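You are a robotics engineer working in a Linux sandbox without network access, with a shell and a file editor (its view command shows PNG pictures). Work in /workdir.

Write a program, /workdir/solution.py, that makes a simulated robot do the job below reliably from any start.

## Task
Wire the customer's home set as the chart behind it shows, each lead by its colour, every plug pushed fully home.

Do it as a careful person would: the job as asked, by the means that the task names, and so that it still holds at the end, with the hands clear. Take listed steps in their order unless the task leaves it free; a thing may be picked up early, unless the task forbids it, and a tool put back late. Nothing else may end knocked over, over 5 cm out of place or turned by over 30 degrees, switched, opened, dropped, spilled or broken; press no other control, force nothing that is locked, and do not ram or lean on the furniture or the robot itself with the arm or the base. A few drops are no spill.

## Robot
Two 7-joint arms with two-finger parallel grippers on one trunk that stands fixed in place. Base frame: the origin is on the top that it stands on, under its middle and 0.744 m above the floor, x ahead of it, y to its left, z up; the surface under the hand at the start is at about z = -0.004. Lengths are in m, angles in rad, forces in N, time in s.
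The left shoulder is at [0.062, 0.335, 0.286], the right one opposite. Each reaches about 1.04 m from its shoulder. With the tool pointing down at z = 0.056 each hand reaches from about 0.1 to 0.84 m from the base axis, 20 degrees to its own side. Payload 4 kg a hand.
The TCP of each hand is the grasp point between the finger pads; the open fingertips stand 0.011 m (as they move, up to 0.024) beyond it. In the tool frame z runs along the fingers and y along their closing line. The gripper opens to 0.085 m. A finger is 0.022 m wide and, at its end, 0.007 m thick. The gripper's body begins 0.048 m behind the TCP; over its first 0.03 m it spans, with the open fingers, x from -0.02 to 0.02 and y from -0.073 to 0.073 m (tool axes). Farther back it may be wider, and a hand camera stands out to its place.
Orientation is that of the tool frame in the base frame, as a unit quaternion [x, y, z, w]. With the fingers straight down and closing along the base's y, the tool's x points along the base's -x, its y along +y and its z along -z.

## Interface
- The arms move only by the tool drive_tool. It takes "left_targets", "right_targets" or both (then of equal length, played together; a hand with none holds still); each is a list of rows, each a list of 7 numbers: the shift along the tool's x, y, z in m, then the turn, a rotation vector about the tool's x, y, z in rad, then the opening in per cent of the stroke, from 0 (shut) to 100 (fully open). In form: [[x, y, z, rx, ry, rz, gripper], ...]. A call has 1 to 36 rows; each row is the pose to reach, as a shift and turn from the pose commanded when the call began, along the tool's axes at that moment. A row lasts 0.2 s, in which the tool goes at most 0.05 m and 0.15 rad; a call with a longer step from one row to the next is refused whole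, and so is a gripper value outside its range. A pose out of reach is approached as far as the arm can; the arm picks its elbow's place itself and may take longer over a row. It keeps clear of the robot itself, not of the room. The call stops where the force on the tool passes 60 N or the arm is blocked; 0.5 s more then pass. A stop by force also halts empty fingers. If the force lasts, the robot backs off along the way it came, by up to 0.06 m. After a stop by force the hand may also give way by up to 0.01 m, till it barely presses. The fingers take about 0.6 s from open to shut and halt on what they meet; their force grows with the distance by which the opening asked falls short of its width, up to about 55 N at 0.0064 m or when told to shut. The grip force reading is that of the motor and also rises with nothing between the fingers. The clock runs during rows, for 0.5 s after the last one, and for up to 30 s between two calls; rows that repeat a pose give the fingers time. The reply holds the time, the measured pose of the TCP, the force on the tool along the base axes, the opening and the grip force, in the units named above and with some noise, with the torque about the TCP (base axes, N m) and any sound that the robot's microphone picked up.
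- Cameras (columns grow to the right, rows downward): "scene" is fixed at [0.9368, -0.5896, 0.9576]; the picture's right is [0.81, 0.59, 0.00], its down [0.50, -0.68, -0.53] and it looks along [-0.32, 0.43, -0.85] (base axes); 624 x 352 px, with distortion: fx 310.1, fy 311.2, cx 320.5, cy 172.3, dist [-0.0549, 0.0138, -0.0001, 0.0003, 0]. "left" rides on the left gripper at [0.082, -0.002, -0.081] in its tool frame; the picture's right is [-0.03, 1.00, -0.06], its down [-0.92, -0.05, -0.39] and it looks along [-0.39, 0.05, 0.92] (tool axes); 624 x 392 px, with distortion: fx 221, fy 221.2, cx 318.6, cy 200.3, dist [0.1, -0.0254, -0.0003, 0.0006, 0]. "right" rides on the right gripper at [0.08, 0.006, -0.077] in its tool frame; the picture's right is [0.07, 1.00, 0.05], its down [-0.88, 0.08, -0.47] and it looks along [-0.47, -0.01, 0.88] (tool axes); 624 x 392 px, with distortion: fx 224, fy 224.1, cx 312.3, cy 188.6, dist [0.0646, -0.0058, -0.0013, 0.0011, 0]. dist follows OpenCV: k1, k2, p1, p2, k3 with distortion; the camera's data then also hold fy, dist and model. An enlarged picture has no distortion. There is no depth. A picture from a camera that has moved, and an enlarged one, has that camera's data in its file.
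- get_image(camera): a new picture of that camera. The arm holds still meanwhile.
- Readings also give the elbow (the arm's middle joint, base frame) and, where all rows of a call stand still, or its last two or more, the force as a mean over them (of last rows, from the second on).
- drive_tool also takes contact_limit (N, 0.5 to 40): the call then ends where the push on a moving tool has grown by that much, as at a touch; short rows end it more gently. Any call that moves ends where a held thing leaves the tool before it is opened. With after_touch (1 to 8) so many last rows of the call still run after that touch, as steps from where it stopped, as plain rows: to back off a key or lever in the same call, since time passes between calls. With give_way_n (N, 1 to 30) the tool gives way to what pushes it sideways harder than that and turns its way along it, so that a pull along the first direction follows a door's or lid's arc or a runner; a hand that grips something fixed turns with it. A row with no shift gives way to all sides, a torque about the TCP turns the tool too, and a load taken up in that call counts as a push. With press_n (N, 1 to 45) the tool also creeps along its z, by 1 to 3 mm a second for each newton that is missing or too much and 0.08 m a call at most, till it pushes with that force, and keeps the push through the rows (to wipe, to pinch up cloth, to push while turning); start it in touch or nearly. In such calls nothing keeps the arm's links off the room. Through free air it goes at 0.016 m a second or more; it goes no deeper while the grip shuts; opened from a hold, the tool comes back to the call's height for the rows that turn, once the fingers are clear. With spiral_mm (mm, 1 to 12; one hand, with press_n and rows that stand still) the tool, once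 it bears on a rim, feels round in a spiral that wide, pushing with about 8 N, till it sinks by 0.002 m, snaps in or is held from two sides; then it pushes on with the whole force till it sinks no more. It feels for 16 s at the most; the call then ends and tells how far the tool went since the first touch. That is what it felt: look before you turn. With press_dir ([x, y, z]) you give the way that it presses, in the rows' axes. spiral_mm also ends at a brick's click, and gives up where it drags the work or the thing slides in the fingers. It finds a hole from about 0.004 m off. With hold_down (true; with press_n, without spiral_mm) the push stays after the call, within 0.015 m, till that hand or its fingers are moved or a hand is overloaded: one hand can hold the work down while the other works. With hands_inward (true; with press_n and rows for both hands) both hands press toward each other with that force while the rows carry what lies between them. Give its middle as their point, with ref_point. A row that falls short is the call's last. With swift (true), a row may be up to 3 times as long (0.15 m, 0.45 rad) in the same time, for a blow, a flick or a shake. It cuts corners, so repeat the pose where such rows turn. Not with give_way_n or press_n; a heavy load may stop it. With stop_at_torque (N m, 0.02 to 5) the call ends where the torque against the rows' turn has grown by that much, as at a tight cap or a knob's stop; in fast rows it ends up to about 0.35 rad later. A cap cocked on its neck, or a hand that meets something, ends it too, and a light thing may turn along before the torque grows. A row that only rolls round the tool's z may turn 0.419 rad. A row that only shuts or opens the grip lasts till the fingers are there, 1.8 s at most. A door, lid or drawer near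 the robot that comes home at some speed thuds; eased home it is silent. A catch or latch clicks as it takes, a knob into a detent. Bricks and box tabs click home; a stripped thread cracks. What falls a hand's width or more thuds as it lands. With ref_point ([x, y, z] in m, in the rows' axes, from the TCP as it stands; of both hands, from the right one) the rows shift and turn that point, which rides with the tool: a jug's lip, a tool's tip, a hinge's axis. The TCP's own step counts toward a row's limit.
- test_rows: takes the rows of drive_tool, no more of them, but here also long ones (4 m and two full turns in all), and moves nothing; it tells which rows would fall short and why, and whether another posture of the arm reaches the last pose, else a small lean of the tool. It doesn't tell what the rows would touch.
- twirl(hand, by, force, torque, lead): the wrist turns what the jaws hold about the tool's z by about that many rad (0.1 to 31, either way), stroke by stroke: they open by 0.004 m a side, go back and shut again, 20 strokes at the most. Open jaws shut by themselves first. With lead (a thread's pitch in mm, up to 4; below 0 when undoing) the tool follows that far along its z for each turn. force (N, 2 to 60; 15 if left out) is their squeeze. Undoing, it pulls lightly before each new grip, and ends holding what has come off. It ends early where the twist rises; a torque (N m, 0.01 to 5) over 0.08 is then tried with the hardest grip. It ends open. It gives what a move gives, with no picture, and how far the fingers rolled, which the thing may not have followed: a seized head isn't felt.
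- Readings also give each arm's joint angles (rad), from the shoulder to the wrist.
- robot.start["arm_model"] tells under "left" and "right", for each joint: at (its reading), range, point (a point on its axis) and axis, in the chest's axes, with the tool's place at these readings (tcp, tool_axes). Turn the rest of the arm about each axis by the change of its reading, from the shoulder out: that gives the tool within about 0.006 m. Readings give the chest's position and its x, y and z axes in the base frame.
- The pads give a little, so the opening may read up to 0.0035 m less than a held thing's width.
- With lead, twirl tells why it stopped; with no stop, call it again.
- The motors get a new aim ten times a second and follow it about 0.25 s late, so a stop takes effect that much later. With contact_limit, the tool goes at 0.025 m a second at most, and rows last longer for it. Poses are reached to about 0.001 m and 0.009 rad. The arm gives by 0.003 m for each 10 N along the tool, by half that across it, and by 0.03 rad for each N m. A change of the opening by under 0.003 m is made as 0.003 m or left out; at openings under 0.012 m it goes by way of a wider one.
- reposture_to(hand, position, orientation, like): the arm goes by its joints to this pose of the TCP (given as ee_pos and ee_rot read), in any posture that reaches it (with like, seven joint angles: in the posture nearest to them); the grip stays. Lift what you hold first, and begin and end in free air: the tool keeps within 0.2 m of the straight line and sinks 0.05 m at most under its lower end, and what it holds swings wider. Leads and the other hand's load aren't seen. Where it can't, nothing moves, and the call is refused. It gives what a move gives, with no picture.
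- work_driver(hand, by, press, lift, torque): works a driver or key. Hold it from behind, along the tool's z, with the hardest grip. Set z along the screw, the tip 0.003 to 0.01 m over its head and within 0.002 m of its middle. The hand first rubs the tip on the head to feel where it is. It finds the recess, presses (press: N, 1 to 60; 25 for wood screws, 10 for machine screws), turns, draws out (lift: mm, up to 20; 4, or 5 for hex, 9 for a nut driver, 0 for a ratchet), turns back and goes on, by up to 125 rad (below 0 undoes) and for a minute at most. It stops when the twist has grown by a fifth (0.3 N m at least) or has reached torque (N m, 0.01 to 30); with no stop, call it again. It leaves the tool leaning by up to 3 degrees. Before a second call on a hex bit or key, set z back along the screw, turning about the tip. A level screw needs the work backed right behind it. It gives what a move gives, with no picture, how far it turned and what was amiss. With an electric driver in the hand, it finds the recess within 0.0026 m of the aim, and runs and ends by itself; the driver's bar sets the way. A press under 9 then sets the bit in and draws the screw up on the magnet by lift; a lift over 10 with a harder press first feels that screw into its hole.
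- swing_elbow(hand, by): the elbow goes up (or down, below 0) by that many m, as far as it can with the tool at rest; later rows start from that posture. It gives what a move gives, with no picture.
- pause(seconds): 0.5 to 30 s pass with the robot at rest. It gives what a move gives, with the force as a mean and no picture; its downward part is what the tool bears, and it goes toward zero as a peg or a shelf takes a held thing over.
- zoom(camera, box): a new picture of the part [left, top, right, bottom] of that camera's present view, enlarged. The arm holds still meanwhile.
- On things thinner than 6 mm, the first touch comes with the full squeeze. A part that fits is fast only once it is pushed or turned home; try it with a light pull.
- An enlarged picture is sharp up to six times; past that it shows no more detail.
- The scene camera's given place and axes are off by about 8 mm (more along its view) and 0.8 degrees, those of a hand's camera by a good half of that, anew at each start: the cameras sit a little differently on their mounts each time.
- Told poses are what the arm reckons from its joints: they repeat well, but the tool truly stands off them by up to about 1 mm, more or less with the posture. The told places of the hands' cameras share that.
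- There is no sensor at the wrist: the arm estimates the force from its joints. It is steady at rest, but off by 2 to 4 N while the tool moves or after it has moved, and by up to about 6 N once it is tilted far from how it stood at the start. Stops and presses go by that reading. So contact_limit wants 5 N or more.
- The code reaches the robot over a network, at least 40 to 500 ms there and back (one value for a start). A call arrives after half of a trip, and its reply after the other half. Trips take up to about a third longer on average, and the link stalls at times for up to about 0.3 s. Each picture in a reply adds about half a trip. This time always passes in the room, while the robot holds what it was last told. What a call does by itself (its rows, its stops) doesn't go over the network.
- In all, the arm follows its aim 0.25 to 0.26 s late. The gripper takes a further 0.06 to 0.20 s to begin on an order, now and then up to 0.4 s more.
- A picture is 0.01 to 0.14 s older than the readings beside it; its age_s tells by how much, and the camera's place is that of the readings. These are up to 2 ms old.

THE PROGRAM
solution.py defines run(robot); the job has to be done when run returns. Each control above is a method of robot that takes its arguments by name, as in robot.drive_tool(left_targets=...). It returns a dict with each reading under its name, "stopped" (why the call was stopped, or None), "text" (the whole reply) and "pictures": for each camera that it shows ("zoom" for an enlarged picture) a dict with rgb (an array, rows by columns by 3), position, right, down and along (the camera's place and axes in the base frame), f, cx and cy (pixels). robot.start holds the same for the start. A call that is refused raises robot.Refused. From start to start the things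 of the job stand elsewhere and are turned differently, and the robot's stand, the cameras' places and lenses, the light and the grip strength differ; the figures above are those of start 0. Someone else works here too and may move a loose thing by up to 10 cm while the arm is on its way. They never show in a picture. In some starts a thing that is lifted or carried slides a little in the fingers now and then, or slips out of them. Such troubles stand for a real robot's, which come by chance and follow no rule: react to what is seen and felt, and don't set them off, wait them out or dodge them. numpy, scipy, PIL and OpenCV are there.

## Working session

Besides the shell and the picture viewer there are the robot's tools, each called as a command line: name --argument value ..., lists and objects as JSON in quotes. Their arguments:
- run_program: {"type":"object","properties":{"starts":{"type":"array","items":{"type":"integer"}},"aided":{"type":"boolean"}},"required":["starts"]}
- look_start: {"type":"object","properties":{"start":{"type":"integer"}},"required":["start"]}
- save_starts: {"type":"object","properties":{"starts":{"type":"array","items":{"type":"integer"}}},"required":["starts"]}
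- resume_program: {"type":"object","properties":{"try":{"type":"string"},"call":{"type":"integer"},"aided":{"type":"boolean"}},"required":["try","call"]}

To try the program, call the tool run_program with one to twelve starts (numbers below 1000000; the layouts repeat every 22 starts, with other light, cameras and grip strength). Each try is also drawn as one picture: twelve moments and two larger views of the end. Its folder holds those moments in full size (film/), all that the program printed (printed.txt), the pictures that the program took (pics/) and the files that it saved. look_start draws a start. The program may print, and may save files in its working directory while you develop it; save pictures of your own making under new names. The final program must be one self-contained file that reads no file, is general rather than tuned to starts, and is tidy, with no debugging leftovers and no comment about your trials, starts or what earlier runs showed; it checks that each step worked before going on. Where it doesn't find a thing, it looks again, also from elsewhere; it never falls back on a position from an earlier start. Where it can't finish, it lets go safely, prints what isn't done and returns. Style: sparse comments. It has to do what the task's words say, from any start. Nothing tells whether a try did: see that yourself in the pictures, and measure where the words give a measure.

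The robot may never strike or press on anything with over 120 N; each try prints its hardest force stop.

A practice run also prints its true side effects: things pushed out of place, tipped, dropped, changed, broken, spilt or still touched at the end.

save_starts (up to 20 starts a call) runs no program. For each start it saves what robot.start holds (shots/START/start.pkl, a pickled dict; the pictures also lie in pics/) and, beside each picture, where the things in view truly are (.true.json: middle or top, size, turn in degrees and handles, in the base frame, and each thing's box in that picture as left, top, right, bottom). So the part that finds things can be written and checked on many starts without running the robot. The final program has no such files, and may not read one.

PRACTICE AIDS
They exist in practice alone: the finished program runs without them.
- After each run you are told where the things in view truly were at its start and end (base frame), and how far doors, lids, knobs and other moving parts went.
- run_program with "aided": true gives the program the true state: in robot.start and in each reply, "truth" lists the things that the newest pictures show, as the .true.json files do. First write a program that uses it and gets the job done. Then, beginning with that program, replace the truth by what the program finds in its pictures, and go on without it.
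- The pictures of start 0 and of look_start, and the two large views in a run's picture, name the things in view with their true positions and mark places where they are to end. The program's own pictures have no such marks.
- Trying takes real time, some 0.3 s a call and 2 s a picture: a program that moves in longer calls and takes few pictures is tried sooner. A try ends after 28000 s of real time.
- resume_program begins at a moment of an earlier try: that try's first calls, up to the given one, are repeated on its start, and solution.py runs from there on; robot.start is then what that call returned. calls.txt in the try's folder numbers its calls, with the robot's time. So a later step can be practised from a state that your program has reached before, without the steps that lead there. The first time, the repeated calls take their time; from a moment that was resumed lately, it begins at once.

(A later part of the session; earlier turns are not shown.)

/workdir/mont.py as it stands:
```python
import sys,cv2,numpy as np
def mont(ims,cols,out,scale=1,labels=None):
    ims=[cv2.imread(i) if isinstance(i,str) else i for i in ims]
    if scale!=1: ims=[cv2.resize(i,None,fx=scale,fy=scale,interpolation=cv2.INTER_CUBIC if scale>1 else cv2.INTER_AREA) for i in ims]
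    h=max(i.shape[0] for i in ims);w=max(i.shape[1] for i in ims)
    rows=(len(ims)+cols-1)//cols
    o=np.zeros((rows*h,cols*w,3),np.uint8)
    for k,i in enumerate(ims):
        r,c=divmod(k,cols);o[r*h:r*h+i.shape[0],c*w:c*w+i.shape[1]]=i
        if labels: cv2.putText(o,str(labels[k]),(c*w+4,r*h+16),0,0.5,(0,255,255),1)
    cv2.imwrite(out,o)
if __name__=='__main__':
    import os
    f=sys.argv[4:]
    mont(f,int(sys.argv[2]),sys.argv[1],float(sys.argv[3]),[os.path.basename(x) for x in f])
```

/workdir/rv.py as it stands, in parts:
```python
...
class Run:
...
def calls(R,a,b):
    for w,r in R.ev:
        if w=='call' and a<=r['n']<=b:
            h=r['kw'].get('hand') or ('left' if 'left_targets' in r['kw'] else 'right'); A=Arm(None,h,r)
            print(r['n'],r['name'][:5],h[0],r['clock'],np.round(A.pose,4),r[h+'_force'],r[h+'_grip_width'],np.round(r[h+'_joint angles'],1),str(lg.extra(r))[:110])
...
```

run_program --starts '[44,46,48,50,51,53,54,55,56,59,64,65]'

```text
start 44: the program ran to its end; ended at 2994 s after 1639 calls; force stops 0; side effects: none; picture: runs/020_start44/film.png
truly, at the start (base frame, m): green lead middle [0.75, -0.302, -0.002]; green plug middle [0.691, -0.407, 0.002], turned 142.0 degrees; green plug middle [0.666, -0.358, 0.002], turned 149.0 degrees; black lead middle [0.763, -0.53, -0.001]; black plug middle [0.698, -0.473, 0.002], turned 60.0 degrees; black plug middle [0.649, -0.5, 0.001], turned 59.0 degrees; red lead middle [0.736, -0.028, -0.002]; red plug middle [0.627, -0.074, 0.002], turned 93.0 degrees; red plug middle [0.629, -0.005, 0.002], turned 112.0 degrees; yellow lead middle [0.718, 0.171, -0.002]; yellow plug middle [0.666, 0.096, 0.002], turned 134.0 degrees; yellow plug middle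 [0.614, 0.119, 0.002], turned 82.0 degrees; blue lead middle [0.725, -0.206, -0.002]; blue plug middle [0.618, -0.261, 0.002], turned 108.0 degrees; blue plug middle [0.621, -0.186, 0.002], turned 82.0 degrees; white lead middle [0.671, 0.282, -0.002]
truly, at the end (base frame, m): green lead middle [0.698, -0.388, 0.011]; green plug middle [0.598, -0.481, 0.027], turned 92.0 degrees; green plug middle [0.592, -0.307, 0.027], turned 92.0 degrees; black lead middle [0.691, -0.339, 0.028]; black plug middle [0.592, -0.268, 0.028], turned 91.0 degrees; black plug middle [0.596, -0.387, 0.027], turned -88.0 degrees; red lead middle [0.695, -0.194, 0.011]; red plug middle [0.589, -0.229, 0.027], turned 92.0 degrees; red plug middle [0.586, -0.15, 0.027], turned 92.0 degrees; yellow lead middle [0.649, -0.009, 0.024]; yellow plug middle [0.602, 0.077, 0.005], turned 31.0 degrees; yellow plug middle [0.585, -0.105, 0.027], turned 94.0 degrees; blue lead middle [0.689, -0.017, 0.01]; blue plug middle [0.583, -0.061, 0.027], turned 92.0 degrees; blue plug middle [0.58, 0.022, 0.027], turned 91.0 degrees; white lead middle [0.669, 0.199, 0.02]
Not done: the yellow plug is not home in socket 10.

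start 46: the program ran to its end; ended at 90 s after 57 calls; force stops 1, the hardest at 61 N; side effects: none; picture: runs/020_start46/film.png
truly, at the start (base frame, m): green lead middle [0.86, -0.142, -0.008]; green plug middle [0.805, -0.235, -0.003], turned 98.0 degrees; green plug middle [0.73, -0.162, -0.003], turned 131.0 degrees; black lead middle [0.844, -0.322, -0.007]; black plug middle [0.728, -0.372, -0.004], turned 116.0 degrees; black plug middle [0.747, -0.26, -0.004], turned 78.0 degrees; red lead middle [0.726, -0.036, -0.007]; red plug middle [0.658, -0.011, -0.003], turned 24.0 degrees; red plug middle [0.644, 0.084, -0.003], turned 39.0 degrees; yellow lead middle [0.784, 0.206, -0.007]; yellow plug middle [0.661, 0.143, -0.003], turned 116.0 degrees; yellow plug middle [0.712, 0.197, -0.003], turned 122.0 degrees; blue lead middle [0.708, -0.169, -0.005]; blue plug middle [0.604, -0.172, -0.003], turned 71.0 degrees; blue plug middle [0.605, -0.13, -0.003], turned 56.0 degrees; white lead middle [0.708, 0.379, -0.007]
truly, at the end (base frame, m): green lead middle [0.86, -0.142, -0.008]; green plug middle [0.805, -0.235, -0.003], turned 98.0 degrees; green plug middle [0.73, -0.162, -0.003], turned 131.0 degrees; black lead middle [0.844, -0.322, -0.007]; black plug middle [0.728, -0.372, -0.004], turned 116.0 degrees; black plug middle [0.747, -0.26, -0.004], turned 78.0 degrees; red lead middle [0.726, -0.036, -0.007]; red plug middle [0.658, -0.011, -0.003], turned 24.0 degrees; red plug middle [0.644, 0.084, -0.003], turned 39.0 degrees; yellow lead middle [0.784, 0.206, -0.007]; yellow plug middle [0.661, 0.143, -0.003], turned 116.0 degrees; yellow plug middle [0.712, 0.197, -0.003], turned 122.0 degrees; blue lead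 middle [0.708, -0.169, -0.005]; blue plug middle [0.604, -0.172, -0.003], turned 71.0 degrees; blue plug middle [0.605, -0.13, -0.003], turned 56.0 degrees; white lead middle [0.708, 0.379, -0.007]
The set is not wired: the right arm was stopped: stopped in row 10 (right hand): the force on the tool passed its limit at 61 N (the readings are from after the stop); the commanded pose is now the measured one.

start 48: the program ran to its end; ended at 2155 s after 950 calls; force stops 0; side effects: none; picture: runs/020_start48/film.png
truly, at the start (base frame, m): green lead middle [0.845, -0.194, -0.002]; green plug middle [0.767, -0.256, 0.001], turned 103.0 degrees; green plug middle [0.722, -0.195, 0.001], turned 85.0 degrees; black lead middle [0.84, -0.452, -0.002]; black plug middle [0.751, -0.449, 0.001], turned 59.0 degrees; black plug middle [0.723, -0.393, 0.001], turned 72.0 degrees; red lead middle [0.768, 0.031, -0.002]; red plug middle [0.686, 0.028, 0.001], turned 65.0 degrees; red plug middle [0.653, 0.073, 0.001], turned 41.0 degrees; yellow lead middle [0.844, 0.135, -0.002]; yellow plug middle [0.729, 0.115, 0.001], turned 81.0 degrees; yellow plug middle [0.745, 0.204, 0.001], turned 89.0 degrees; blue lead middle [0.828, -0.094, -0.001]; blue plug middle [0.753, -0.135, 0.002], turned 61.0 degrees; blue plug middle [0.696, -0.083, 0.001], turned 104.0 degrees; white lead middle [0.742, 0.36, -0.002]
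truly, at the end (base frame, m): green lead middle [0.735, -0.312, 0.01]; green plug middle [0.641, -0.413, 0.027], turned 95.0 degrees; green plug middle [0.626, -0.239, 0.027], turned 95.0 degrees; black lead middle [0.737, -0.249, 0.011]; black plug middle [0.635, -0.32, 0.027], turned 95.0 degrees; black plug middle [0.624, -0.2, 0.027], turned 94.0 degrees; red lead middle [0.703, -0.099, 0.012]; red plug middle [0.613, -0.084, 0.027], turned 95.0 degrees; red plug middle [0.619, -0.162, 0.027], turned 94.0 degrees; yellow lead middle [0.7, 0.071, 0.013]; yellow plug middle [0.609, -0.039, 0.027], turned 95.0 degrees; yellow plug middle [0.591, 0.172, 0.027], turned 94.0 degrees; blue lead middle [0.71, 0.056, 0.01]; blue plug middle [0.605, 0.006, 0.027], turned 95.0 degrees; blue plug middle [0.598, 0.089, 0.027], turned 95.0 degrees; white lead middle [0.692, 0.275, 0.011]

start 50: the program ran to its end; ended at 1884 s after 905 calls; force stops 0; side effects: none; picture: runs/020_start50/film.png
truly, at the start (base frame, m): green lead middle [0.816, -0.277, -0.001]; green plug middle [0.706, -0.247, 0.002], turned 68.0 degrees; green plug middle [0.73, -0.217, 0.002], turned 67.0 degrees; black lead middle [0.731, -0.418, -0.001]; black plug middle [0.634, -0.404, 0.002], turned 60.0 degrees; black plug middle [0.633, -0.337, 0.002], turned 60.0 degrees; red lead middle [0.764, -0.013, -0.001]; red plug middle [0.699, 0.0, 0.002], turned 36.0 degrees; red plug middle [0.659, 0.085, 0.002], turned 53.0 degrees; yellow lead middle [0.798, 0.174, 0.0]; yellow plug middle [0.732, 0.113, 0.002], turned 127.0 degrees; yellow plug middle [0.681, 0.127, 0.002], turned 120.0 degrees; blue lead middle [0.723, -0.162, -0.001]; blue plug middle [0.614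, -0.205, 0.002], turned 88.0 degrees; blue plug middle [0.616, -0.149, 0.002], turned 88.0 degrees; white lead middle [0.756, 0.247, -0.001]
truly, at the end (base frame, m): green lead middle [0.694, -0.358, 0.011]; green plug middle [0.591, -0.445, 0.028], turned 91.0 degrees; green plug middle [0.59, -0.27, 0.028], turned 90.0 degrees; black lead middle [0.677, -0.288, 0.051]; black plug middle [0.592, -0.351, 0.028], turned 91.0 degrees; black plug middle [0.592, -0.232, 0.029], turned 89.0 degrees; red lead middle [0.696, -0.154, 0.011]; red plug middle [0.59, -0.193, 0.028], turned 90.0 degrees; red plug middle [0.59, -0.114, 0.028], turned 90.0 degrees; yellow lead middle [0.689, 0.034, 0.014]; yellow plug middle [0.589, -0.069, 0.028], turned 90.0 degrees; yellow plug middle [0.589, 0.142, 0.028], turned 90.0 degrees; blue lead middle [0.696, 0.033, 0.01]; blue plug middle [0.589, -0.025, 0.028], turned 90.0 degrees; blue plug middle [0.589, 0.058, 0.028], turned 89.0 degrees; white lead middle [0.699, 0.242, 0.011]

start 51: the program ran to its end; ended at 2812 s after 1343 calls; force stops 0; side effects: none; picture: runs/020_start51/film.png
truly, at the start (base frame, m): green lead middle [0.807, -0.253, 0.002]; green plug middle [0.703, -0.333, 0.005], turned 116.0 degrees; green plug middle [0.697, -0.209, 0.005], turned 87.0 degrees; black lead middle [0.738, -0.483, 0.002]; black plug middle [0.673, -0.367, 0.005], turned 21.0 degrees; black plug middle [0.766, -0.384, 0.005], turned 12.0 degrees; red lead middle [0.74, 0.032, 0.002]; red plug middle [0.621, -0.009, 0.005], turned 91.0 degrees; red plug middle [0.641, 0.068, 0.005], turned 97.0 degrees; yellow lead middle [0.79, 0.136, 0.002]; yellow plug middle [0.677, 0.176, 0.005],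 turned 64.0 degrees; yellow plug middle [0.711, 0.195, 0.005], turned 74.0 degrees; blue lead middle [0.758, -0.153, 0.002]; blue plug middle [0.646, -0.165, 0.005], turned 67.0 degrees; blue plug middle [0.662, -0.087, 0.005], turned 54.0 degrees; white lead middle [0.737, 0.445, 0.002]
truly, at the end (base frame, m): green lead middle [0.677, -0.335, 0.015]; green plug middle [0.564, -0.411, 0.032], turned 84.0 degrees; green plug middle [0.582, -0.239, 0.032], turned 84.0 degrees; black lead middle [0.69, -0.265, 0.017]; black plug middle [0.575, -0.318, 0.032], turned 84.0 degrees; black plug middle [0.588, -0.199, 0.032], turned 84.0 degrees; red lead middle [0.703, -0.132, 0.015]; red plug middle [0.591, -0.158, 0.032], turned 84.0 degrees; red plug middle [0.599, -0.083, 0.032], turned 84.0 degrees; yellow lead middle [0.715, 0.057, 0.014]; yellow plug middle [0.604, -0.037, 0.032], turned 84.0 degrees; yellow plug middle [0.627, 0.172, 0.032], turned 83.0 degrees; blue lead middle [0.722, 0.049, 0.015]; blue plug middle [0.609, 0.008, 0.032], turned 84.0 degrees; blue plug middle [0.618, 0.09, 0.032], turned 84.0 degrees; white lead middle [0.747, 0.254, 0.015]

start 53: the program ran to its end; ended at 3170 s after 1422 calls; force stops 0; side effects: none; picture: runs/020_start53/film.png
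truly, at the start (base frame, m): green lead middle [0.79, -0.257, -0.003]; green plug middle [0.706, -0.302, -0.001], turned 104.0 degrees; green plug middle [0.663, -0.271, -0.001], turned 131.0 degrees; black lead middle [0.856, -0.412, -0.005]; black plug middle [0.76, -0.467, -0.002], turned 104.0 degrees; black plug middle [0.736, -0.379, -0.002], turned 96.0 degrees; red lead middle [0.843, -0.102, -0.005]; red plug middle [0.726, -0.088, -0.001], turned 62.0 degrees; red plug middle [0.769, -0.006, -0.001], turned 64.0 degrees; yellow lead middle [0.794, 0.157, -0.005]; yellow plug middle [0.756, 0.049, -0.001], turned 166.0 degrees; yellow plug middle [0.672, 0.13, -0.001], turned 123.0 degrees; blue lead middle [0.817, -0.23, -0.005]; blue plug middle [0.709, -0.199, 0.0], turned 38.0 degrees; blue plug middle [0.733, -0.168, -0.001], turned 79.0 degrees; white lead middle [0.855, 0.282, -0.005]
truly, at the end (base frame, m): green lead middle [0.724, -0.408, 0.01]; green plug middle [0.619, -0.475, 0.026], turned 89.0 degrees; green plug middle [0.625, -0.302, 0.026], turned 88.0 degrees; black lead middle [0.733, -0.33, 0.008]; black plug middle [0.624, -0.381, 0.026], turned 88.0 degrees; black plug middle [0.628, -0.261, 0.026], turned 88.0 degrees; red lead middle [0.737, -0.195, 0.008]; red plug middle [0.627, -0.22, 0.026], turned 88.0 degrees; red plug middle [0.629, -0.146, 0.026], turned 88.0 degrees; yellow lead middle [0.735, 0.0, 0.011]; yellow plug middle [0.631, -0.099, 0.026], turned 89.0 degrees; yellow plug middle [0.638, 0.111, 0.026], turned 88.0 degrees; blue lead middle [0.742, -0.018, 0.007]; blue plug middle [0.633, -0.052, 0.026], turned 88.0 degrees; blue plug middle [0.635, 0.029, 0.026], turned 88.0 degrees; white lead middle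 [0.752, 0.204, 0.009]

start 54: the program ran to its end; ended at 3676 s after 1552 calls; force stops 0; side effects: none; picture: runs/020_start54/film.png
truly, at the start (base frame, m): green lead middle [0.77, -0.192, -0.001]; green plug middle [0.683, -0.23, 0.003], turned 74.0 degrees; green plug middle [0.653, -0.213, 0.003], turned 115.0 degrees; black lead middle [0.873, -0.38, -0.003]; black plug middle [0.79, -0.367, 0.003], turned 71.0 degrees; black plug middle [0.75, -0.345, 0.003], turned 87.0 degrees; red lead middle [0.775, 0.11, 0.001]; red plug middle [0.667, 0.095, 0.003], turned 88.0 degrees; red plug middle [0.666, 0.115, 0.004], turned 98.0 degrees; yellow lead middle [0.75, 0.168, 0.003]; yellow plug middle [0.648, 0.157, 0.003], turned 88.0 degrees; yellow plug middle [0.648, 0.242, 0.003], turned 59.0 degrees; blue lead middle [0.746, 0.01, -0.001]; blue plug middle [0.705, -0.086, 0.003], turned 146.0 degrees; blue plug middle [0.628, -0.042, 0.003], turned 122.0 degrees; white lead middle [0.732, 0.427, -0.001]
truly, at the end (base frame, m): green lead middle [0.697, -0.303, 0.013]; green plug middle [0.59, -0.393, 0.03], turned 89.0 degrees; green plug middle [0.595, -0.221, 0.031], turned 88.0 degrees; black lead middle [0.705, -0.236, 0.014]; black plug middle [0.594, -0.299, 0.031], turned 89.0 degrees; black plug middle [0.598, -0.179, 0.03], turned 88.0 degrees; red lead middle [0.692, -0.055, 0.013]; red plug middle [0.597, -0.137, 0.03], turned 91.0 degrees; red plug middle [0.656, -0.096, 0.008], turned 118.0 degrees; yellow lead middle [0.696, 0.097, 0.01]; yellow plug middle [0.624, 0.111, 0.005], turned 73.0 degrees; yellow plug middle [0.607, 0.192, 0.03], turned 86.0 degrees; blue lead middle [0.757, -0.028, 0.0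]; blue plug middle [0.65, -0.03, 0.003], turned 84.0 degrees; blue plug middle [0.651, 0.012, 0.003], turned 86.0 degrees; white lead middle [0.721, 0.287, 0.013]
Not done: the red plug is not home in socket 6.
Not done: the yellow plug is not home in socket 7.
Not done: the blue plug is not home in socket 8.
Not done: the blue plug is not home in socket 9.

start 55: the program ran to its end; ended at 2648 s after 1279 calls; force stops 0; side effects: none; picture: runs/020_start55/film.png
truly, at the start (base frame, m): green lead middle [0.756, -0.45, -0.004]; green plug middle [0.637, -0.486, 0.0], turned 94.0 degrees; green plug middle [0.658, -0.381, 0.0], turned 68.0 degrees; black lead middle [0.715, -0.529, -0.004]; black plug middle [0.645, -0.574, -0.001], turned 87.0 degrees; black plug middle [0.576, -0.474, -0.001], turned 64.0 degrees; red lead middle [0.775, -0.146, -0.004]; red plug middle [0.681, -0.151, 0.0], turned 76.0 degrees; red plug middle [0.654, -0.115, 0.0], turned 95.0 degrees; yellow lead middle [0.878, -0.035, -0.004]; yellow plug middle [0.743, -0.042, 0.0], turned 90.0 degrees; yellow plug middle [0.799, -0.001, 0.0], turned 97.0 degrees; blue lead middle [0.719, -0.24, -0.003]; blue plug middle [0.624, -0.302, 0.0], turned 136.0 degrees; blue plug middle [0.644, -0.303, 0.0], turned 146.0 degrees; white lead middle [0.825, 0.225, -0.004]
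truly, at the end (base frame, m): green lead middle [0.662, -0.49, 0.009]; green plug middle [0.542, -0.559, 0.026], turned 79.0 degrees; green plug middle [0.574, -0.388, 0.026], turned 79.0 degrees; black lead middle [0.677, -0.435, 0.009]; black plug middle [0.561, -0.467, 0.026], turned 79.0 degrees; black plug middle [0.584, -0.349, 0.026], turned 79.0 degrees; red lead middle [0.702, -0.295, 0.008]; red plug middle [0.59, -0.309, 0.026], turned 79.0 degrees; red plug middle [0.604, -0.235, 0.026], turned 79.0 degrees; yellow lead middle [0.731, -0.105, 0.01]; yellow plug middle [0.612, -0.189, 0.026], turned 80.0 degrees; yellow plug middle [0.652, 0.017, 0.026], turned 78.0 degrees; blue lead middle [0.714, -0.143, 0.012]; blue plug middle [0.636, -0.064, 0.027], turned 79.0 degrees; blue plug middle [0.621, -0.144, 0.026], turned 80.0 degrees; white lead middle [0.775, 0.087, 0.009]

start 56: the program ran to its end; ended at 2210 s after 965 calls; force stops 0; side effects: none; picture: runs/020_start56/film.png
truly, at the start (base frame, m): green lead middle [0.79, -0.54, -0.003]; green plug middle [0.687, -0.474, 0.001], turned 50.0 degrees; green plug middle [0.733, -0.452, 0.001], turned 45.0 degrees; black lead middle [0.65, -0.742, -0.003]; black plug middle [0.538, -0.742, 0.0], turned 61.0 degrees; black plug middle [0.577, -0.627, 0.0], turned 43.0 degrees; red lead middle [0.807, -0.241, -0.003]; red plug middle [0.698, -0.299, 0.001], turned 103.0 degrees; red plug middle [0.706, -0.242, 0.001], turned 116.0 degrees; yellow lead middle [0.858, -0.131, -0.003]; yellow plug middle [0.791, -0.123, 0.001], turned 53.0 degrees; yellow plug middle [0.739, -0.044, 0.001], turned 61.0 degrees; blue lead middle [0.724, -0.405, -0.003]; blue plug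 middle [0.609, -0.434, 0.001], turned 65.0 degrees; blue plug middle [0.632, -0.383, 0.001], turned 65.0 degrees; white lead middle [0.857, -0.021, -0.003]
truly, at the end (base frame, m): green lead middle [0.665, -0.583, 0.01]; green plug middle [0.545, -0.648, 0.027], turned 79.0 degrees; green plug middle [0.578, -0.478, 0.027], turned 79.0 degrees; black lead middle [0.682, -0.519, 0.011]; black plug middle [0.564, -0.556, 0.027], turned 79.0 degrees; black plug middle [0.587, -0.439, 0.027], turned 79.0 degrees; red lead middle [0.707, -0.383, 0.01]; red plug middle [0.593, -0.398, 0.027], turned 79.0 degrees; red plug middle [0.607, -0.325, 0.028], turned 79.0 degrees; yellow lead middle [0.734, -0.199, 0.012]; yellow plug middle [0.616, -0.279, 0.028], turned 79.0 degrees; yellow plug middle [0.656, -0.072, 0.027], turned 79.0 degrees; blue lead middle [0.736, -0.177, 0.011]; blue plug middle [0.625, -0.233, 0.027], turned 79.0 degrees; blue plug middle [0.64, -0.154, 0.027], turned 77.0 degrees; white lead middle [0.784, 0.006, 0.01]

start 59: the program ran to its end; ended at 3090 s after 1388 calls; force stops 0; side effects: none; picture: runs/020_start59/film.png
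truly, at the start (base frame, m): green lead middle [0.773, -0.524, -0.006]; green plug middle [0.664, -0.461, -0.004], turned 52.0 degrees; green plug middle [0.726, -0.433, -0.003], turned 48.0 degrees; black lead middle [0.707, -0.598, -0.005]; black plug middle [0.587, -0.655, -0.004], turned 110.0 degrees; black plug middle [0.615, -0.568, -0.004], turned 110.0 degrees; red lead middle [0.775, -0.302, -0.008]; red plug middle [0.681, -0.222, -0.004], turned 18.0 degrees; red plug middle [0.802, -0.175, -0.004], turned 6.0 degrees; yellow lead middle [0.853, -0.116, -0.006]; yellow plug middle [0.743, -0.072, -0.004], turned 56.0 degrees; yellow plug middle [0.784, -0.036, -0.004], turned 58.0 degrees; blue lead middle [0.742, -0.411, -0.008]; blue plug middle [0.63, -0.397, -0.004], turned 69.0 degrees; blue plug middle [0.65, -0.345, -0.004], turned 69.0 degrees; white lead middle [0.88, -0.033, -0.007]
truly, at the end (base frame, m): green lead middle [0.68, -0.557, 0.006]; green plug middle [0.563, -0.624, 0.023], turned 81.0 degrees; green plug middle [0.591, -0.453, 0.023], turned 81.0 degrees; black lead middle [0.694, -0.495, 0.006]; black plug middle [0.579, -0.531, 0.023], turned 81.0 degrees; black plug middle [0.599, -0.413, 0.023], turned 81.0 degrees; red lead middle [0.718, -0.35, 0.005]; red plug middle [0.604, -0.372, 0.023], turned 81.0 degrees; red plug middle [0.616, -0.299, 0.022], turned 81.0 degrees; yellow lead middle [0.74, -0.17, 0.008]; yellow plug middle [0.624, -0.253, 0.023], turned 82.0 degrees; yellow plug middle [0.658, -0.045, 0.023], turned 81.0 degrees; blue lead middle [0.746, -0.175, 0.005]; blue plug middle [0.631, -0.207, 0.023], turned 81.0 degrees; blue plug middle [0.644, -0.127, 0.023], turned 81.0 degrees; white lead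 middle [0.771, 0.038, 0.012]

start 64: the program did not end by itself; ended at 350 s after 181 calls; force stops 0; side effects: none; picture: runs/020_start64/film.png
truly, at the start (base frame, m): green lead middle [0.917, -0.271, -0.009]; green plug middle [0.809, -0.281, 0.001], turned 72.0 degrees; green plug middle [0.815, -0.226, 0.001], turned 95.0 degrees; black lead middle [0.74, -0.415, -0.003]; black plug middle [0.632, -0.491, 0.001], turned 114.0 degrees; black plug middle [0.635, -0.384, 0.001], turned 101.0 degrees; red lead middle [0.743, -0.06, -0.003]; red plug middle [0.649, -0.027, 0.001], turned 41.0 degrees; red plug middle [0.658, 0.03, 0.001], turned 52.0 degrees; yellow lead middle [0.754, 0.14, -0.003]; yellow plug middle [0.64, 0.114, 0.001], turned 95.0 degrees; yellow plug middle [0.654, 0.171, 0.001], turned 68.0 degrees; blue lead middle [0.745, -0.188, -0.003]; blue plug middle [0.671, -0.24, 0.001], turned 49.0 degrees; blue plug middle [0.631, -0.175, 0.001], turned 78.0 degrees; white lead middle [0.773, 0.256, -0.002]
truly, at the end (base frame, m): green lead middle [0.774, -0.314, -0.003]; green plug middle [0.669, -0.322, 0.001], turned 80.0 degrees; green plug middle [0.664, -0.284, 0.001], turned 91.0 degrees; black lead middle [0.74, -0.415, -0.003]; black plug middle [0.632, -0.491, 0.001], turned 114.0 degrees; black plug middle [0.635, -0.384, 0.001], turned 101.0 degrees; red lead middle [0.743, -0.06, -0.003]; red plug middle [0.649, -0.027, 0.001], turned 41.0 degrees; red plug middle [0.658, 0.03, 0.001], turned 52.0 degrees; yellow lead middle [0.755, 0.139, -0.003]; yellow plug middle [0.64, 0.114, 0.001], turned 95.0 degrees; yellow plug middle [0.655, 0.166, 0.001], turned 72.0 degrees; blue lead middle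 [0.745, -0.188, -0.003]; blue plug middle [0.671, -0.24, 0.001], turned 49.0 degrees; blue plug middle [0.631, -0.175, 0.001], turned 78.0 degrees; white lead middle [0.735, 0.217, -0.002]

start 65: the program ran to its end; ended at 2440 s after 1218 calls; force stops 0; side effects: none; picture: runs/020_start65/film.png
truly, at the start (base frame, m): green lead middle [0.779, -0.418, -0.006]; green plug middle [0.755, -0.545, -0.002], turned 156.0 degrees; green plug middle [0.641, -0.419, -0.002], turned 101.0 degrees; black lead middle [0.669, -0.637, -0.006]; black plug middle [0.558, -0.572, -0.002], turned 53.0 degrees; black plug middle [0.605, -0.58, -0.002], turned 75.0 degrees; red lead middle [0.858, -0.276, -0.005]; red plug middle [0.72, -0.299, -0.002], turned 93.0 degrees; red plug middle [0.783, -0.233, -0.001], turned 97.0 degrees; yellow lead middle [0.784, -0.121, -0.006]; yellow plug middle [0.668, -0.045, -0.002], turned 45.0 degrees; yellow plug middle [0.774, -0.02, -0.002], turned 34.0 degrees; blue lead middle [0.767, -0.23, -0.006]; blue plug middle [0.655, -0.253, -0.002], turned 87.0 degrees; blue plug middle [0.658, -0.197, -0.002], turned 87.0 degrees; white lead middle [0.819, 0.182, -0.006]
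truly, at the end (base frame, m): green lead middle [0.654, -0.544, 0.006]; green plug middle [0.537, -0.619, 0.026], turned 80.0 degrees; green plug middle [0.571, -0.45, 0.025], turned 77.0 degrees; black lead middle [0.651, -0.503, 0.007]; black plug middle [0.581, -0.41, 0.025], turned 78.0 degrees; black plug middle [0.557, -0.527, 0.026], turned 79.0 degrees; red lead middle [0.701, -0.353, 0.008]; red plug middle [0.587, -0.369, 0.025], turned 79.0 degrees; red plug middle [0.601, -0.297, 0.025], turned 79.0 degrees; yellow lead middle [0.731, -0.166, 0.011]; yellow plug middle [0.611, -0.25, 0.025], turned 79.0 degrees; yellow plug middle [0.652, -0.045, 0.025], turned 77.0 degrees; blue lead middle [0.733, -0.191, 0.007]; blue plug middle [0.62, -0.204, 0.025], turned 79.0 degrees; blue plug middle [0.635, -0.125, 0.025], turned 79.0 degrees; white lead middle [0.779, 0.033, 0.008]
```

```bash
cd /workdir; cp -r src v/src_020; cat runs/020_start64/printed.txt; ls -la runs/020_start64; tail -5 runs/020_start64/calls.txt | cut -c1-200; python rv.py 020_start64 | cut -c1-200; python - <<'EOF'
from rv import *
R=Run('020_start46'); calls(R,44,57)
R=Run('020_start64'); print([(w,round(r['cpu'])) for w,r in R.ev if w not in('view','call')])
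EOF
free -g; nproc
```

```text
total 5752
drwxr-xr-x  4 agent agent    4096 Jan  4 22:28 .
drwxr-xr-x 69 agent agent    4096 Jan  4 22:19 ..
-rw-r--r--  1 agent agent    3635 Jan  1  1970 calls.txt
drwxr-xr-x  2 agent agent    4096 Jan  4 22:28 film
-rw-r--r--  1 agent agent 1638889 Jan  1  1970 film.png
-rw-r--r--  1 agent agent 4124272 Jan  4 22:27 log.pkl
drwxr-xr-x  2 agent agent    4096 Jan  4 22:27 pics
-rw-r--r--  1 agent agent       0 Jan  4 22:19 printed.txt
-rw-r--r--  1 agent agent  101903 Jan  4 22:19 solution.py
177 344.3 s drive_tool
178 346.8 s drive_tool
179 347.0 s zoom
180 349.5 s drive_tool
181 349.7 s zoom
== 020_start64 L20 cpu [54] t [349.5]  
0 n86 miss2 r green(215,161|-21) s0.8>0!120 i0.8 z6 st14(57,125|-3) c2.3 t0.56 w14.7
1 n118 miss2 r green(211,225|-31) s0.8>2!160 i0.8 z6 st14(68,166|-31) c2.6 t0.56 w15.2
2 n152 miss2 l white(118,676|13) s0.7>10 i0.7 z6 st4(53,636|14) c2.2 t0.35 w6.4
   n 3 {}
45 drive l 66.9 [ 0.662 -0.032  0.105  0.011 -0.196  0.012] [1.7, -0.3, 0.6] 0.0852 [ 0.7  1.   0.4  0.9 -0.3  1.1 -0.5] []
47 drive l 68.5 [ 0.662 -0.088  0.107  0.    -0.299  0.016] [1.6, -0.1, 1.3] 0.0852 [ 0.8  1.1  0.4  0.9 -0.2  1.  -0.6] []
49 repos l 70.0 [ 0.662 -0.088  0.107  0.001 -0.299  0.018] [0.9, -0.2, 0.8] 0.0852 [ 0.8  1.   0.3  0.9 -0.1  1.  -0.6] []
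50 drive l 71.2 [ 0.664 -0.143  0.106  0.004 -0.423  0.008] [-0.3, -0.3, 1.0] 0.0852 [ 0.9  1.1  0.4  0.8 -0.1  1.  -0.8] []
52 drive l 76.8 [ 0.509  0.418  0.3   -0.001 -0.297  0.004] [1.0, -0.4, 0.1] 0.0852 [ 0.1  0.2  0.4  1.7 -0.2  1.   0.4] []
53 drive r 80.0 [ 0.663 -0.561  0.133 -0.04  -0.1    0.004] [1.2, 3.8, 2.9] 0.0824 [-0.6  0.9 -0.5  1.1  0.4  1.1  0.1] ['stops so far: 1, the hardest at 61 N', 'stopped in row 10 (right hand): the force on the tool passed its lim
54 drive r 81.4 [ 0.662 -0.555  0.137 -0.022 -0.09   0.008] [0.4, 2.6, 1.6] 0.0852 [-0.6  0.9 -0.5  1.1  0.4  1.2  0.1] ['stops so far: 1, the hardest at 61 N', "stopped in row 2 (right hand): the force on the tool changed by as m
55 drive r 83.3 [ 0.661 -0.551  0.12  -0.024 -0.096  0.002] [0.8, -1.4, -0.1] 0.0852 [-0.6  0.9 -0.5  1.1  0.4  1.1  0.1] ['stops so far: 1, the hardest at 61 N', "stopped in row 3 (right hand): the force on the tool changed by as m
56 drive r 87.7 [ 0.664 -0.561  0.21   0.007 -0.102  0.018] [0.8, -1.2, -0.2] 0.0852 [-0.6  0.9 -0.5  0.9  0.4  1.3  0.2] ['stops so far: 1, the hardest at 61 N']
57 drive r 90.0 [ 0.52  -0.419  0.3   -0.001 -0.295 -0.004] [-2.1, -1.6, 0.5] 0.0852 [-0.8  0.3 -0.7  1.7  0.1  1.   0.1] ['stops so far: 1, the hardest at 61 N']
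[('mapped', 11), ('survey', 19), ('attempt', 22), ('fitted', 23), ('inspected', 23), ('grasp', 24), ('hover', 24), ('grip', 24), ('goal', 25), ('survey', 33), ('attempt', 35), ('fitted', 36), ('inspected', 37), ('grasp', 38), ('hover', 38), ('grip', 38), ('goal', 38), ('survey', 47), ('attempt', 51), ('fitted', 52), ('inspected', 52), ('grasp', 53), ('hover', 53), ('grip', 53), ('goal', 54)]
               total        used        free      shared  buff/cache   available
Mem:               3           0           3           0           0           3
Swap:              0           0           0
2
```

```bash
cd /workdir && cat src/d_wall.py src/b_view.py
```

```text
# The partition and its chart

WALL_CAP = 0.005


class Wall:
    """The partition, found from the points on its chart and the edges of its top."""

    def __init__(self, cloud, views):
        self.heading = 0.0
        for step, count in ((0.02, 20), (0.003, 8)):
            trials = self.heading + step * np.arange(-count, count + 1)
            sharpness = [sum((self.edges(view, heading)[1] ** 2).sum() for view in views)
                         for heading in trials]
            self.heading = trials[0] + step * peak(sharpness)
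        self.normal, self.along = level(self.heading), level(self.heading + np.pi / 2)
        depth = cloud @ self.normal
        raised = (cloud[:, 2] > 0.1) & (cloud[:, 2] < 0.4) & (depth > 0.15) & (depth < 0.6)
        near = (np.abs(depth - np.arange(0.15, 0.6, 0.002)[:, None]) < 0.005) & raised
        chart = cloud[near[near.sum(1).argmax()]]
        if len(chart) < 12:
            raise Trouble("the partition with the chart was not found")
        depths = np.median(chart @ self.normal) + np.arange(-0.04, 0.006, 0.0005)
        heights = np.arange(0.36, 0.45, 0.0005)[:, None]
        front, back = 0, 0
        for view in views:
            angles, edges = self.edges(view, self.heading)
            seen = np.arctan2(view.eye @ self.normal - depths, view.eye[2] - heights)
            front = front + np.interp(seen, angles, edges.mean(1))
            back = back + np.interp(seen, angles, np.abs(edges).max(1))
        row, column = np.unravel_index(np.argmax(front[:, 64:]), front[:, 64:].shape)
        row = min(row + round(WALL_CAP / 0.0005), len(heights) - 1)
        self.origin, self.top = depths[64 + column] * self.normal, heights[row, 0]
        self.thickness = depths[64 + column] - depths[np.argmax(back[row, :column + 36])]

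    @staticmethod
    def edges(view, heading):
        """Strength of the level edges that run square to a heading, by their angle from plumb."""
        angles = np.arange(-0.2, 1.4, 0.003)
        rays = view.eye - np.sin(angles)[:, None] * level(heading) - np.cos(angles)[:, None] * UP
        fan = rays[:, None] + np.linspace(-1.2, 1.2, 120)[:, None] * level(heading + np.pi / 2)
        slope = ndimage.gaussian_filter1d(np.log(view.sample(fan) + 10), 1.2, 0, order=1)
        return angles, np.nan_to_num(np.clip(slope, -0.05, 0.05)).sum(1)

    def point(self, out, along, z):
        return self.origin + out * self.normal + along * self.along + z * UP

    def out(self, points):
        return (points - self.origin) @ self.normal

    def distance(self, points):
        aside = np.maximum(np.abs(self.out(points) + self.thickness / 2) - self.thickness / 2, 0)
        return np.hypot(aside, np.maximum(points[..., 2] - self.top, 0))


HUES = {"red": 35, "yellow": 80, "green": 147, "blue": -117}


def read_chart(views, wall, sockets):
    """The colour of the wire that the chart, a scale drawing of the row, runs to each socket."""
    places = np.array([socket.centre @ wall.along for socket in sockets])
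    middle, pixel = (places[0] + places[-1]) / 2, 0.001
    plane = grid(wall.point(0, middle, wall.top), UP, np.arange(-0.26, -0.1, 0.004),
                 wall.along, np.arange(-0.6, 0.6, pixel))
    total, count = 0, 0
    for view in views:
        if wall.out(view.eye) > 0.1:
            shown = np.log(view.sample(plane, view.unhidden()) + 10)
            ink = shown - np.nanmedian(np.vstack([shown[:, 300:900].reshape(-1, 3), np.ones(3)]), 0)
            weight = np.isfinite(ink) * (unit(view.eye - plane) @ wall.normal)[..., None] ** 8
            total, count = total + weight * np.nan_to_num(ink), count + weight
    ink = ndimage.uniform_filter(total / (count + 1e-9), (6, 5, 1))
    _, hue, strength = tint((ink - ndimage.median_filter(ink, (1, 45, 1)))[:, :, None])
    match = strength / (strength + 0.06) * np.exp(8 * np.cos(np.radians(hue - list(HUES.values()))) - 8)
    trials = np.mgrid[0.55:1.05:0.004, -0.1:0.1:0.002].reshape(2, -1, 1)
    square = [socket.shape == "square" for socket in sockets]
    columns = ((0.6 + trials[1] + trials[0] * (places[square] - middle)) / pixel).astype(int)
    worth = np.array([np.sqrt(row[columns].max(2)).sum(1) for row in match])
    row, trial = np.unravel_index(worth.argmax(), worth.shape)
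    table = match[row, columns[trial]]
    wires = [list(HUES)[k] for k in table.argmax(1)]
    if sorted(wires) != sorted(2 * list(HUES)) or table.max(1).min() < 0.3:
        raise Trouble("the chart could not be read")
    return [{"round": "black", "flat": "white"}.get(socket.shape) or wires.pop(0) for socket in sockets]
# Cameras

class View:
    """An undistorted picture with its camera."""

    def __init__(self, picture, mount, hand=None, opening=None):
        self.hand, self.opening = hand, opening
        self.rgb = np.ascontiguousarray(picture["rgb"], np.uint8)
        self.f = picture["f"]
        self.centre = np.array([picture["cx"], picture["cy"]]) - 0.5
        self.told_eye = np.array(picture["position"])
        self.told_axes = np.column_stack([picture[k] for k in ("right", "down", "along")])
        self.remount(mount)

    def remount(self, mount):
        self.eye = self.told_eye + self.told_axes @ mount[:3]
        self.axes = self.told_axes @ turn(mount[3:])
        self.cut_out = self.colours = None

    def project(self, points):
        local = (points - self.eye) @ self.axes
        return self.centre + self.f * local[..., :2] / np.maximum(local[..., 2:], 1e-3)

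    def sights(self, pixels):
        flat = (np.asarray(pixels) - self.centre) / self.f
        return np.concatenate([flat, np.ones_like(flat[..., :1])], -1)

    def ground(self, z):
        """Where each pixel's ray meets a level plane."""
        height, width = self.rgb.shape[:2]
        rays = self.sights(np.dstack(np.meshgrid(np.arange(width), np.arange(height)))) @ self.axes.T
        return self.eye + rays * (self.eye[2] - z) / np.maximum(-rays[..., 2:], 1e-3)

    def sample(self, points, image=None):
        """The picture at a 2-D array of points; NaN where they are out of view."""
        image = np.asarray(self.rgb if image is None else image, np.float32)
        pixels = np.float32(np.clip(self.project(points), -9, 9999))
        return cv2.remap(image, pixels, None, cv2.INTER_LINEAR, borderValue=(np.nan,) * 4)

    def hand_mask(self):
        """The pixels that the gripper's own fingers hide."""
        mask = np.zeros(self.rgb.shape[:2], np.uint8)
        for part in finger_parts(self.opening):
            corners = self.project(self.hand[:3] + part @ axes_of(self.hand).T)
            cv2.fillConvexPoly(mask, cv2.convexHull(np.int32(np.round(corners))), 1)
        return cv2.dilate(mask, np.ones((3, 3)), iterations=1 + int(self.f / 400)) > 0

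    def unhidden(self):
        if self.cut_out is None:
            self.cut_out = np.float32(np.where(self.hand_mask()[..., None], np.nan, self.rgb))
        return self.cut_out


def match_features(views):
    sift, found, pairs = cv2.SIFT_create(contrastThreshold=0.015), {}, []
    for i, view in enumerate(views):
        keys, codes = sift.detectAndCompute(cv2.cvtColor(view.rgb, cv2.COLOR_RGB2GRAY), None)
        small = np.array([key.size < 10 for key in keys])
        if small.sum() > 10:
            found[i] = view.sights(cv2.KeyPoint_convert(keys)[small] - 0.25), codes[small]
    for i, j in itertools.combinations(found, 2):
        if np.linalg.norm(views[i].eye - views[j].eye) < 0.03:
            continue
        for best, second in cv2.BFMatcher().knnMatch(found[i][1], found[j][1], k=2):
            a, b = found[i][0][best.queryIdx], found[j][0][best.trainIdx]
            if best.distance < 0.75 * second.distance and np.linalg.norm(a - b) > 0.02:
                pairs.append([i, j, *a, *b])
    return np.array(pairs).reshape(-1, 8)


def locate_pads(views):
    """Where the point between the open finger pads lies in the camera's axes."""
    view, tool = views[0], axes_of(views[0].hand)
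    # In mm from the tip of a pad's inner face; the first three run round its light flank.
    edges = np.array([[[11, 7, -4], [11, 7, -36]], [[11, 6.5, -37.5], [11, 2, -37.5]],
                      [[11, 1.2, -36], [11, 1.2, -4]], [[-11, 0, -25], [-11, 0, -4]],
                      [[-7, 0, 0], [7, 0, 0]], [[10, 1.5, -1], [10, 6.5, -1]]]) / 1000
    edges += [0, view.opening / 2, finger_reach(view.opening)]
    edges = view.hand[:3] + np.vstack([edges, edges[:, ::-1] * [1, -1, 1]]) @ tool.T
    normals = unit(view.project(edges[:, 1]) - view.project(edges[:, 0]))[:, ::-1] * [-1, 1]
    points = np.linspace(edges[:, 0], edges[:, 1], 12)
    grey = np.mean([np.log(v.rgb.mean(2) + 10) for v in views if v.f == view.f], 0)
    slope = np.dstack([ndimage.gaussian_filter(grey, 0.8, order) for order in ((0, 1), (1, 0))])
    shift = np.zeros(3)
    for step, across, along in ((0.0005, 7, 24), (0.0001, 4, 6)):
        trials = np.mgrid[-across:across + 1, -across:across + 1, -along:along + 1]
        trials = shift + step * trials.reshape(3, -1).T @ tool.T
        seen = view.sample(trials[:, None] + points.reshape(-1, 3), slope)
        rise = (np.nan_to_num(seen).reshape(-1, *points.shape[:2], 2).mean(1) * normals).sum(2)
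        strength = np.where(np.arange(12) % 6 < 3, np.maximum(rise, 0), np.abs(rise))
        shift = trials[np.argmax(np.sqrt(strength + 0.01).sum(1))]
    return (view.hand[:3] + shift - view.eye) @ view.axes


def calibrate(views):
    """Finds how a camera truly sits on its hand. Returns that and the points it saw."""
    pairs = match_features(views)
    told_eyes = np.array([view.told_eye for view in views])
    told_axes = np.array([view.told_axes for view in views])
    f = np.array([view.f for view in views])

    def cross_rays(mount, pairs):
        i, j = pairs[:, :2].astype(int).T
        eyes, axes = told_eyes + told_axes @ mount[:3], told_axes @ turn(mount[3:])
        a = np.einsum("nij,nj->ni", axes[i], pairs[:, 2:5])
        b = np.einsum("nij,nj->ni", axes[j], pairs[:, 5:8])
        base, normal = eyes[j] - eyes[i], np.cross(a, b)
        slope = np.c_[np.einsum("nji,nj->ni", axes[i], np.cross(b, base))[:, :2] / f[i, None],
                      np.einsum("nji,nj->ni", axes[j], np.cross(a, base))[:, :2] / f[j, None]]
        miss = (normal * base).sum(1) / np.linalg.norm(slope, axis=1)
        spread = (normal ** 2).sum(1) + 1e-12
        depth = (np.cross(base, b) * normal).sum(1) / spread
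        return miss, depth, spread, eyes[i] + a * depth[:, None]

    def misfit(mount):
        views[0].remount(mount)
        tcp = (views[0].hand[:3] - views[0].eye) @ views[0].axes
        return np.r_[cross_rays(mount, pairs[good])[0] / 0.3, mount / 0.01,
                     np.repeat([(tcp - seen) / 0.0002 for seen in pads], 30)]

    mount, pads = np.zeros(6), []
    for gate in (8, 4, 2, 1.2, 1):
        miss, depth, spread, points = cross_rays(mount, pairs)
        good = (np.abs(miss) < gate) & (depth > 0.14) & (depth < 3)
        if good.sum() < 40:
            raise Trouble("a hand camera shows too little to be calibrated")
        mount = least_squares(misfit, mount, loss="soft_l1", x_scale=0.01).x
        for view in views:
            view.remount(mount)
        if 1 < gate <= 2:
            pads = [locate_pads(views)]
    return mount, points[good & (spread > 0.015)]
```

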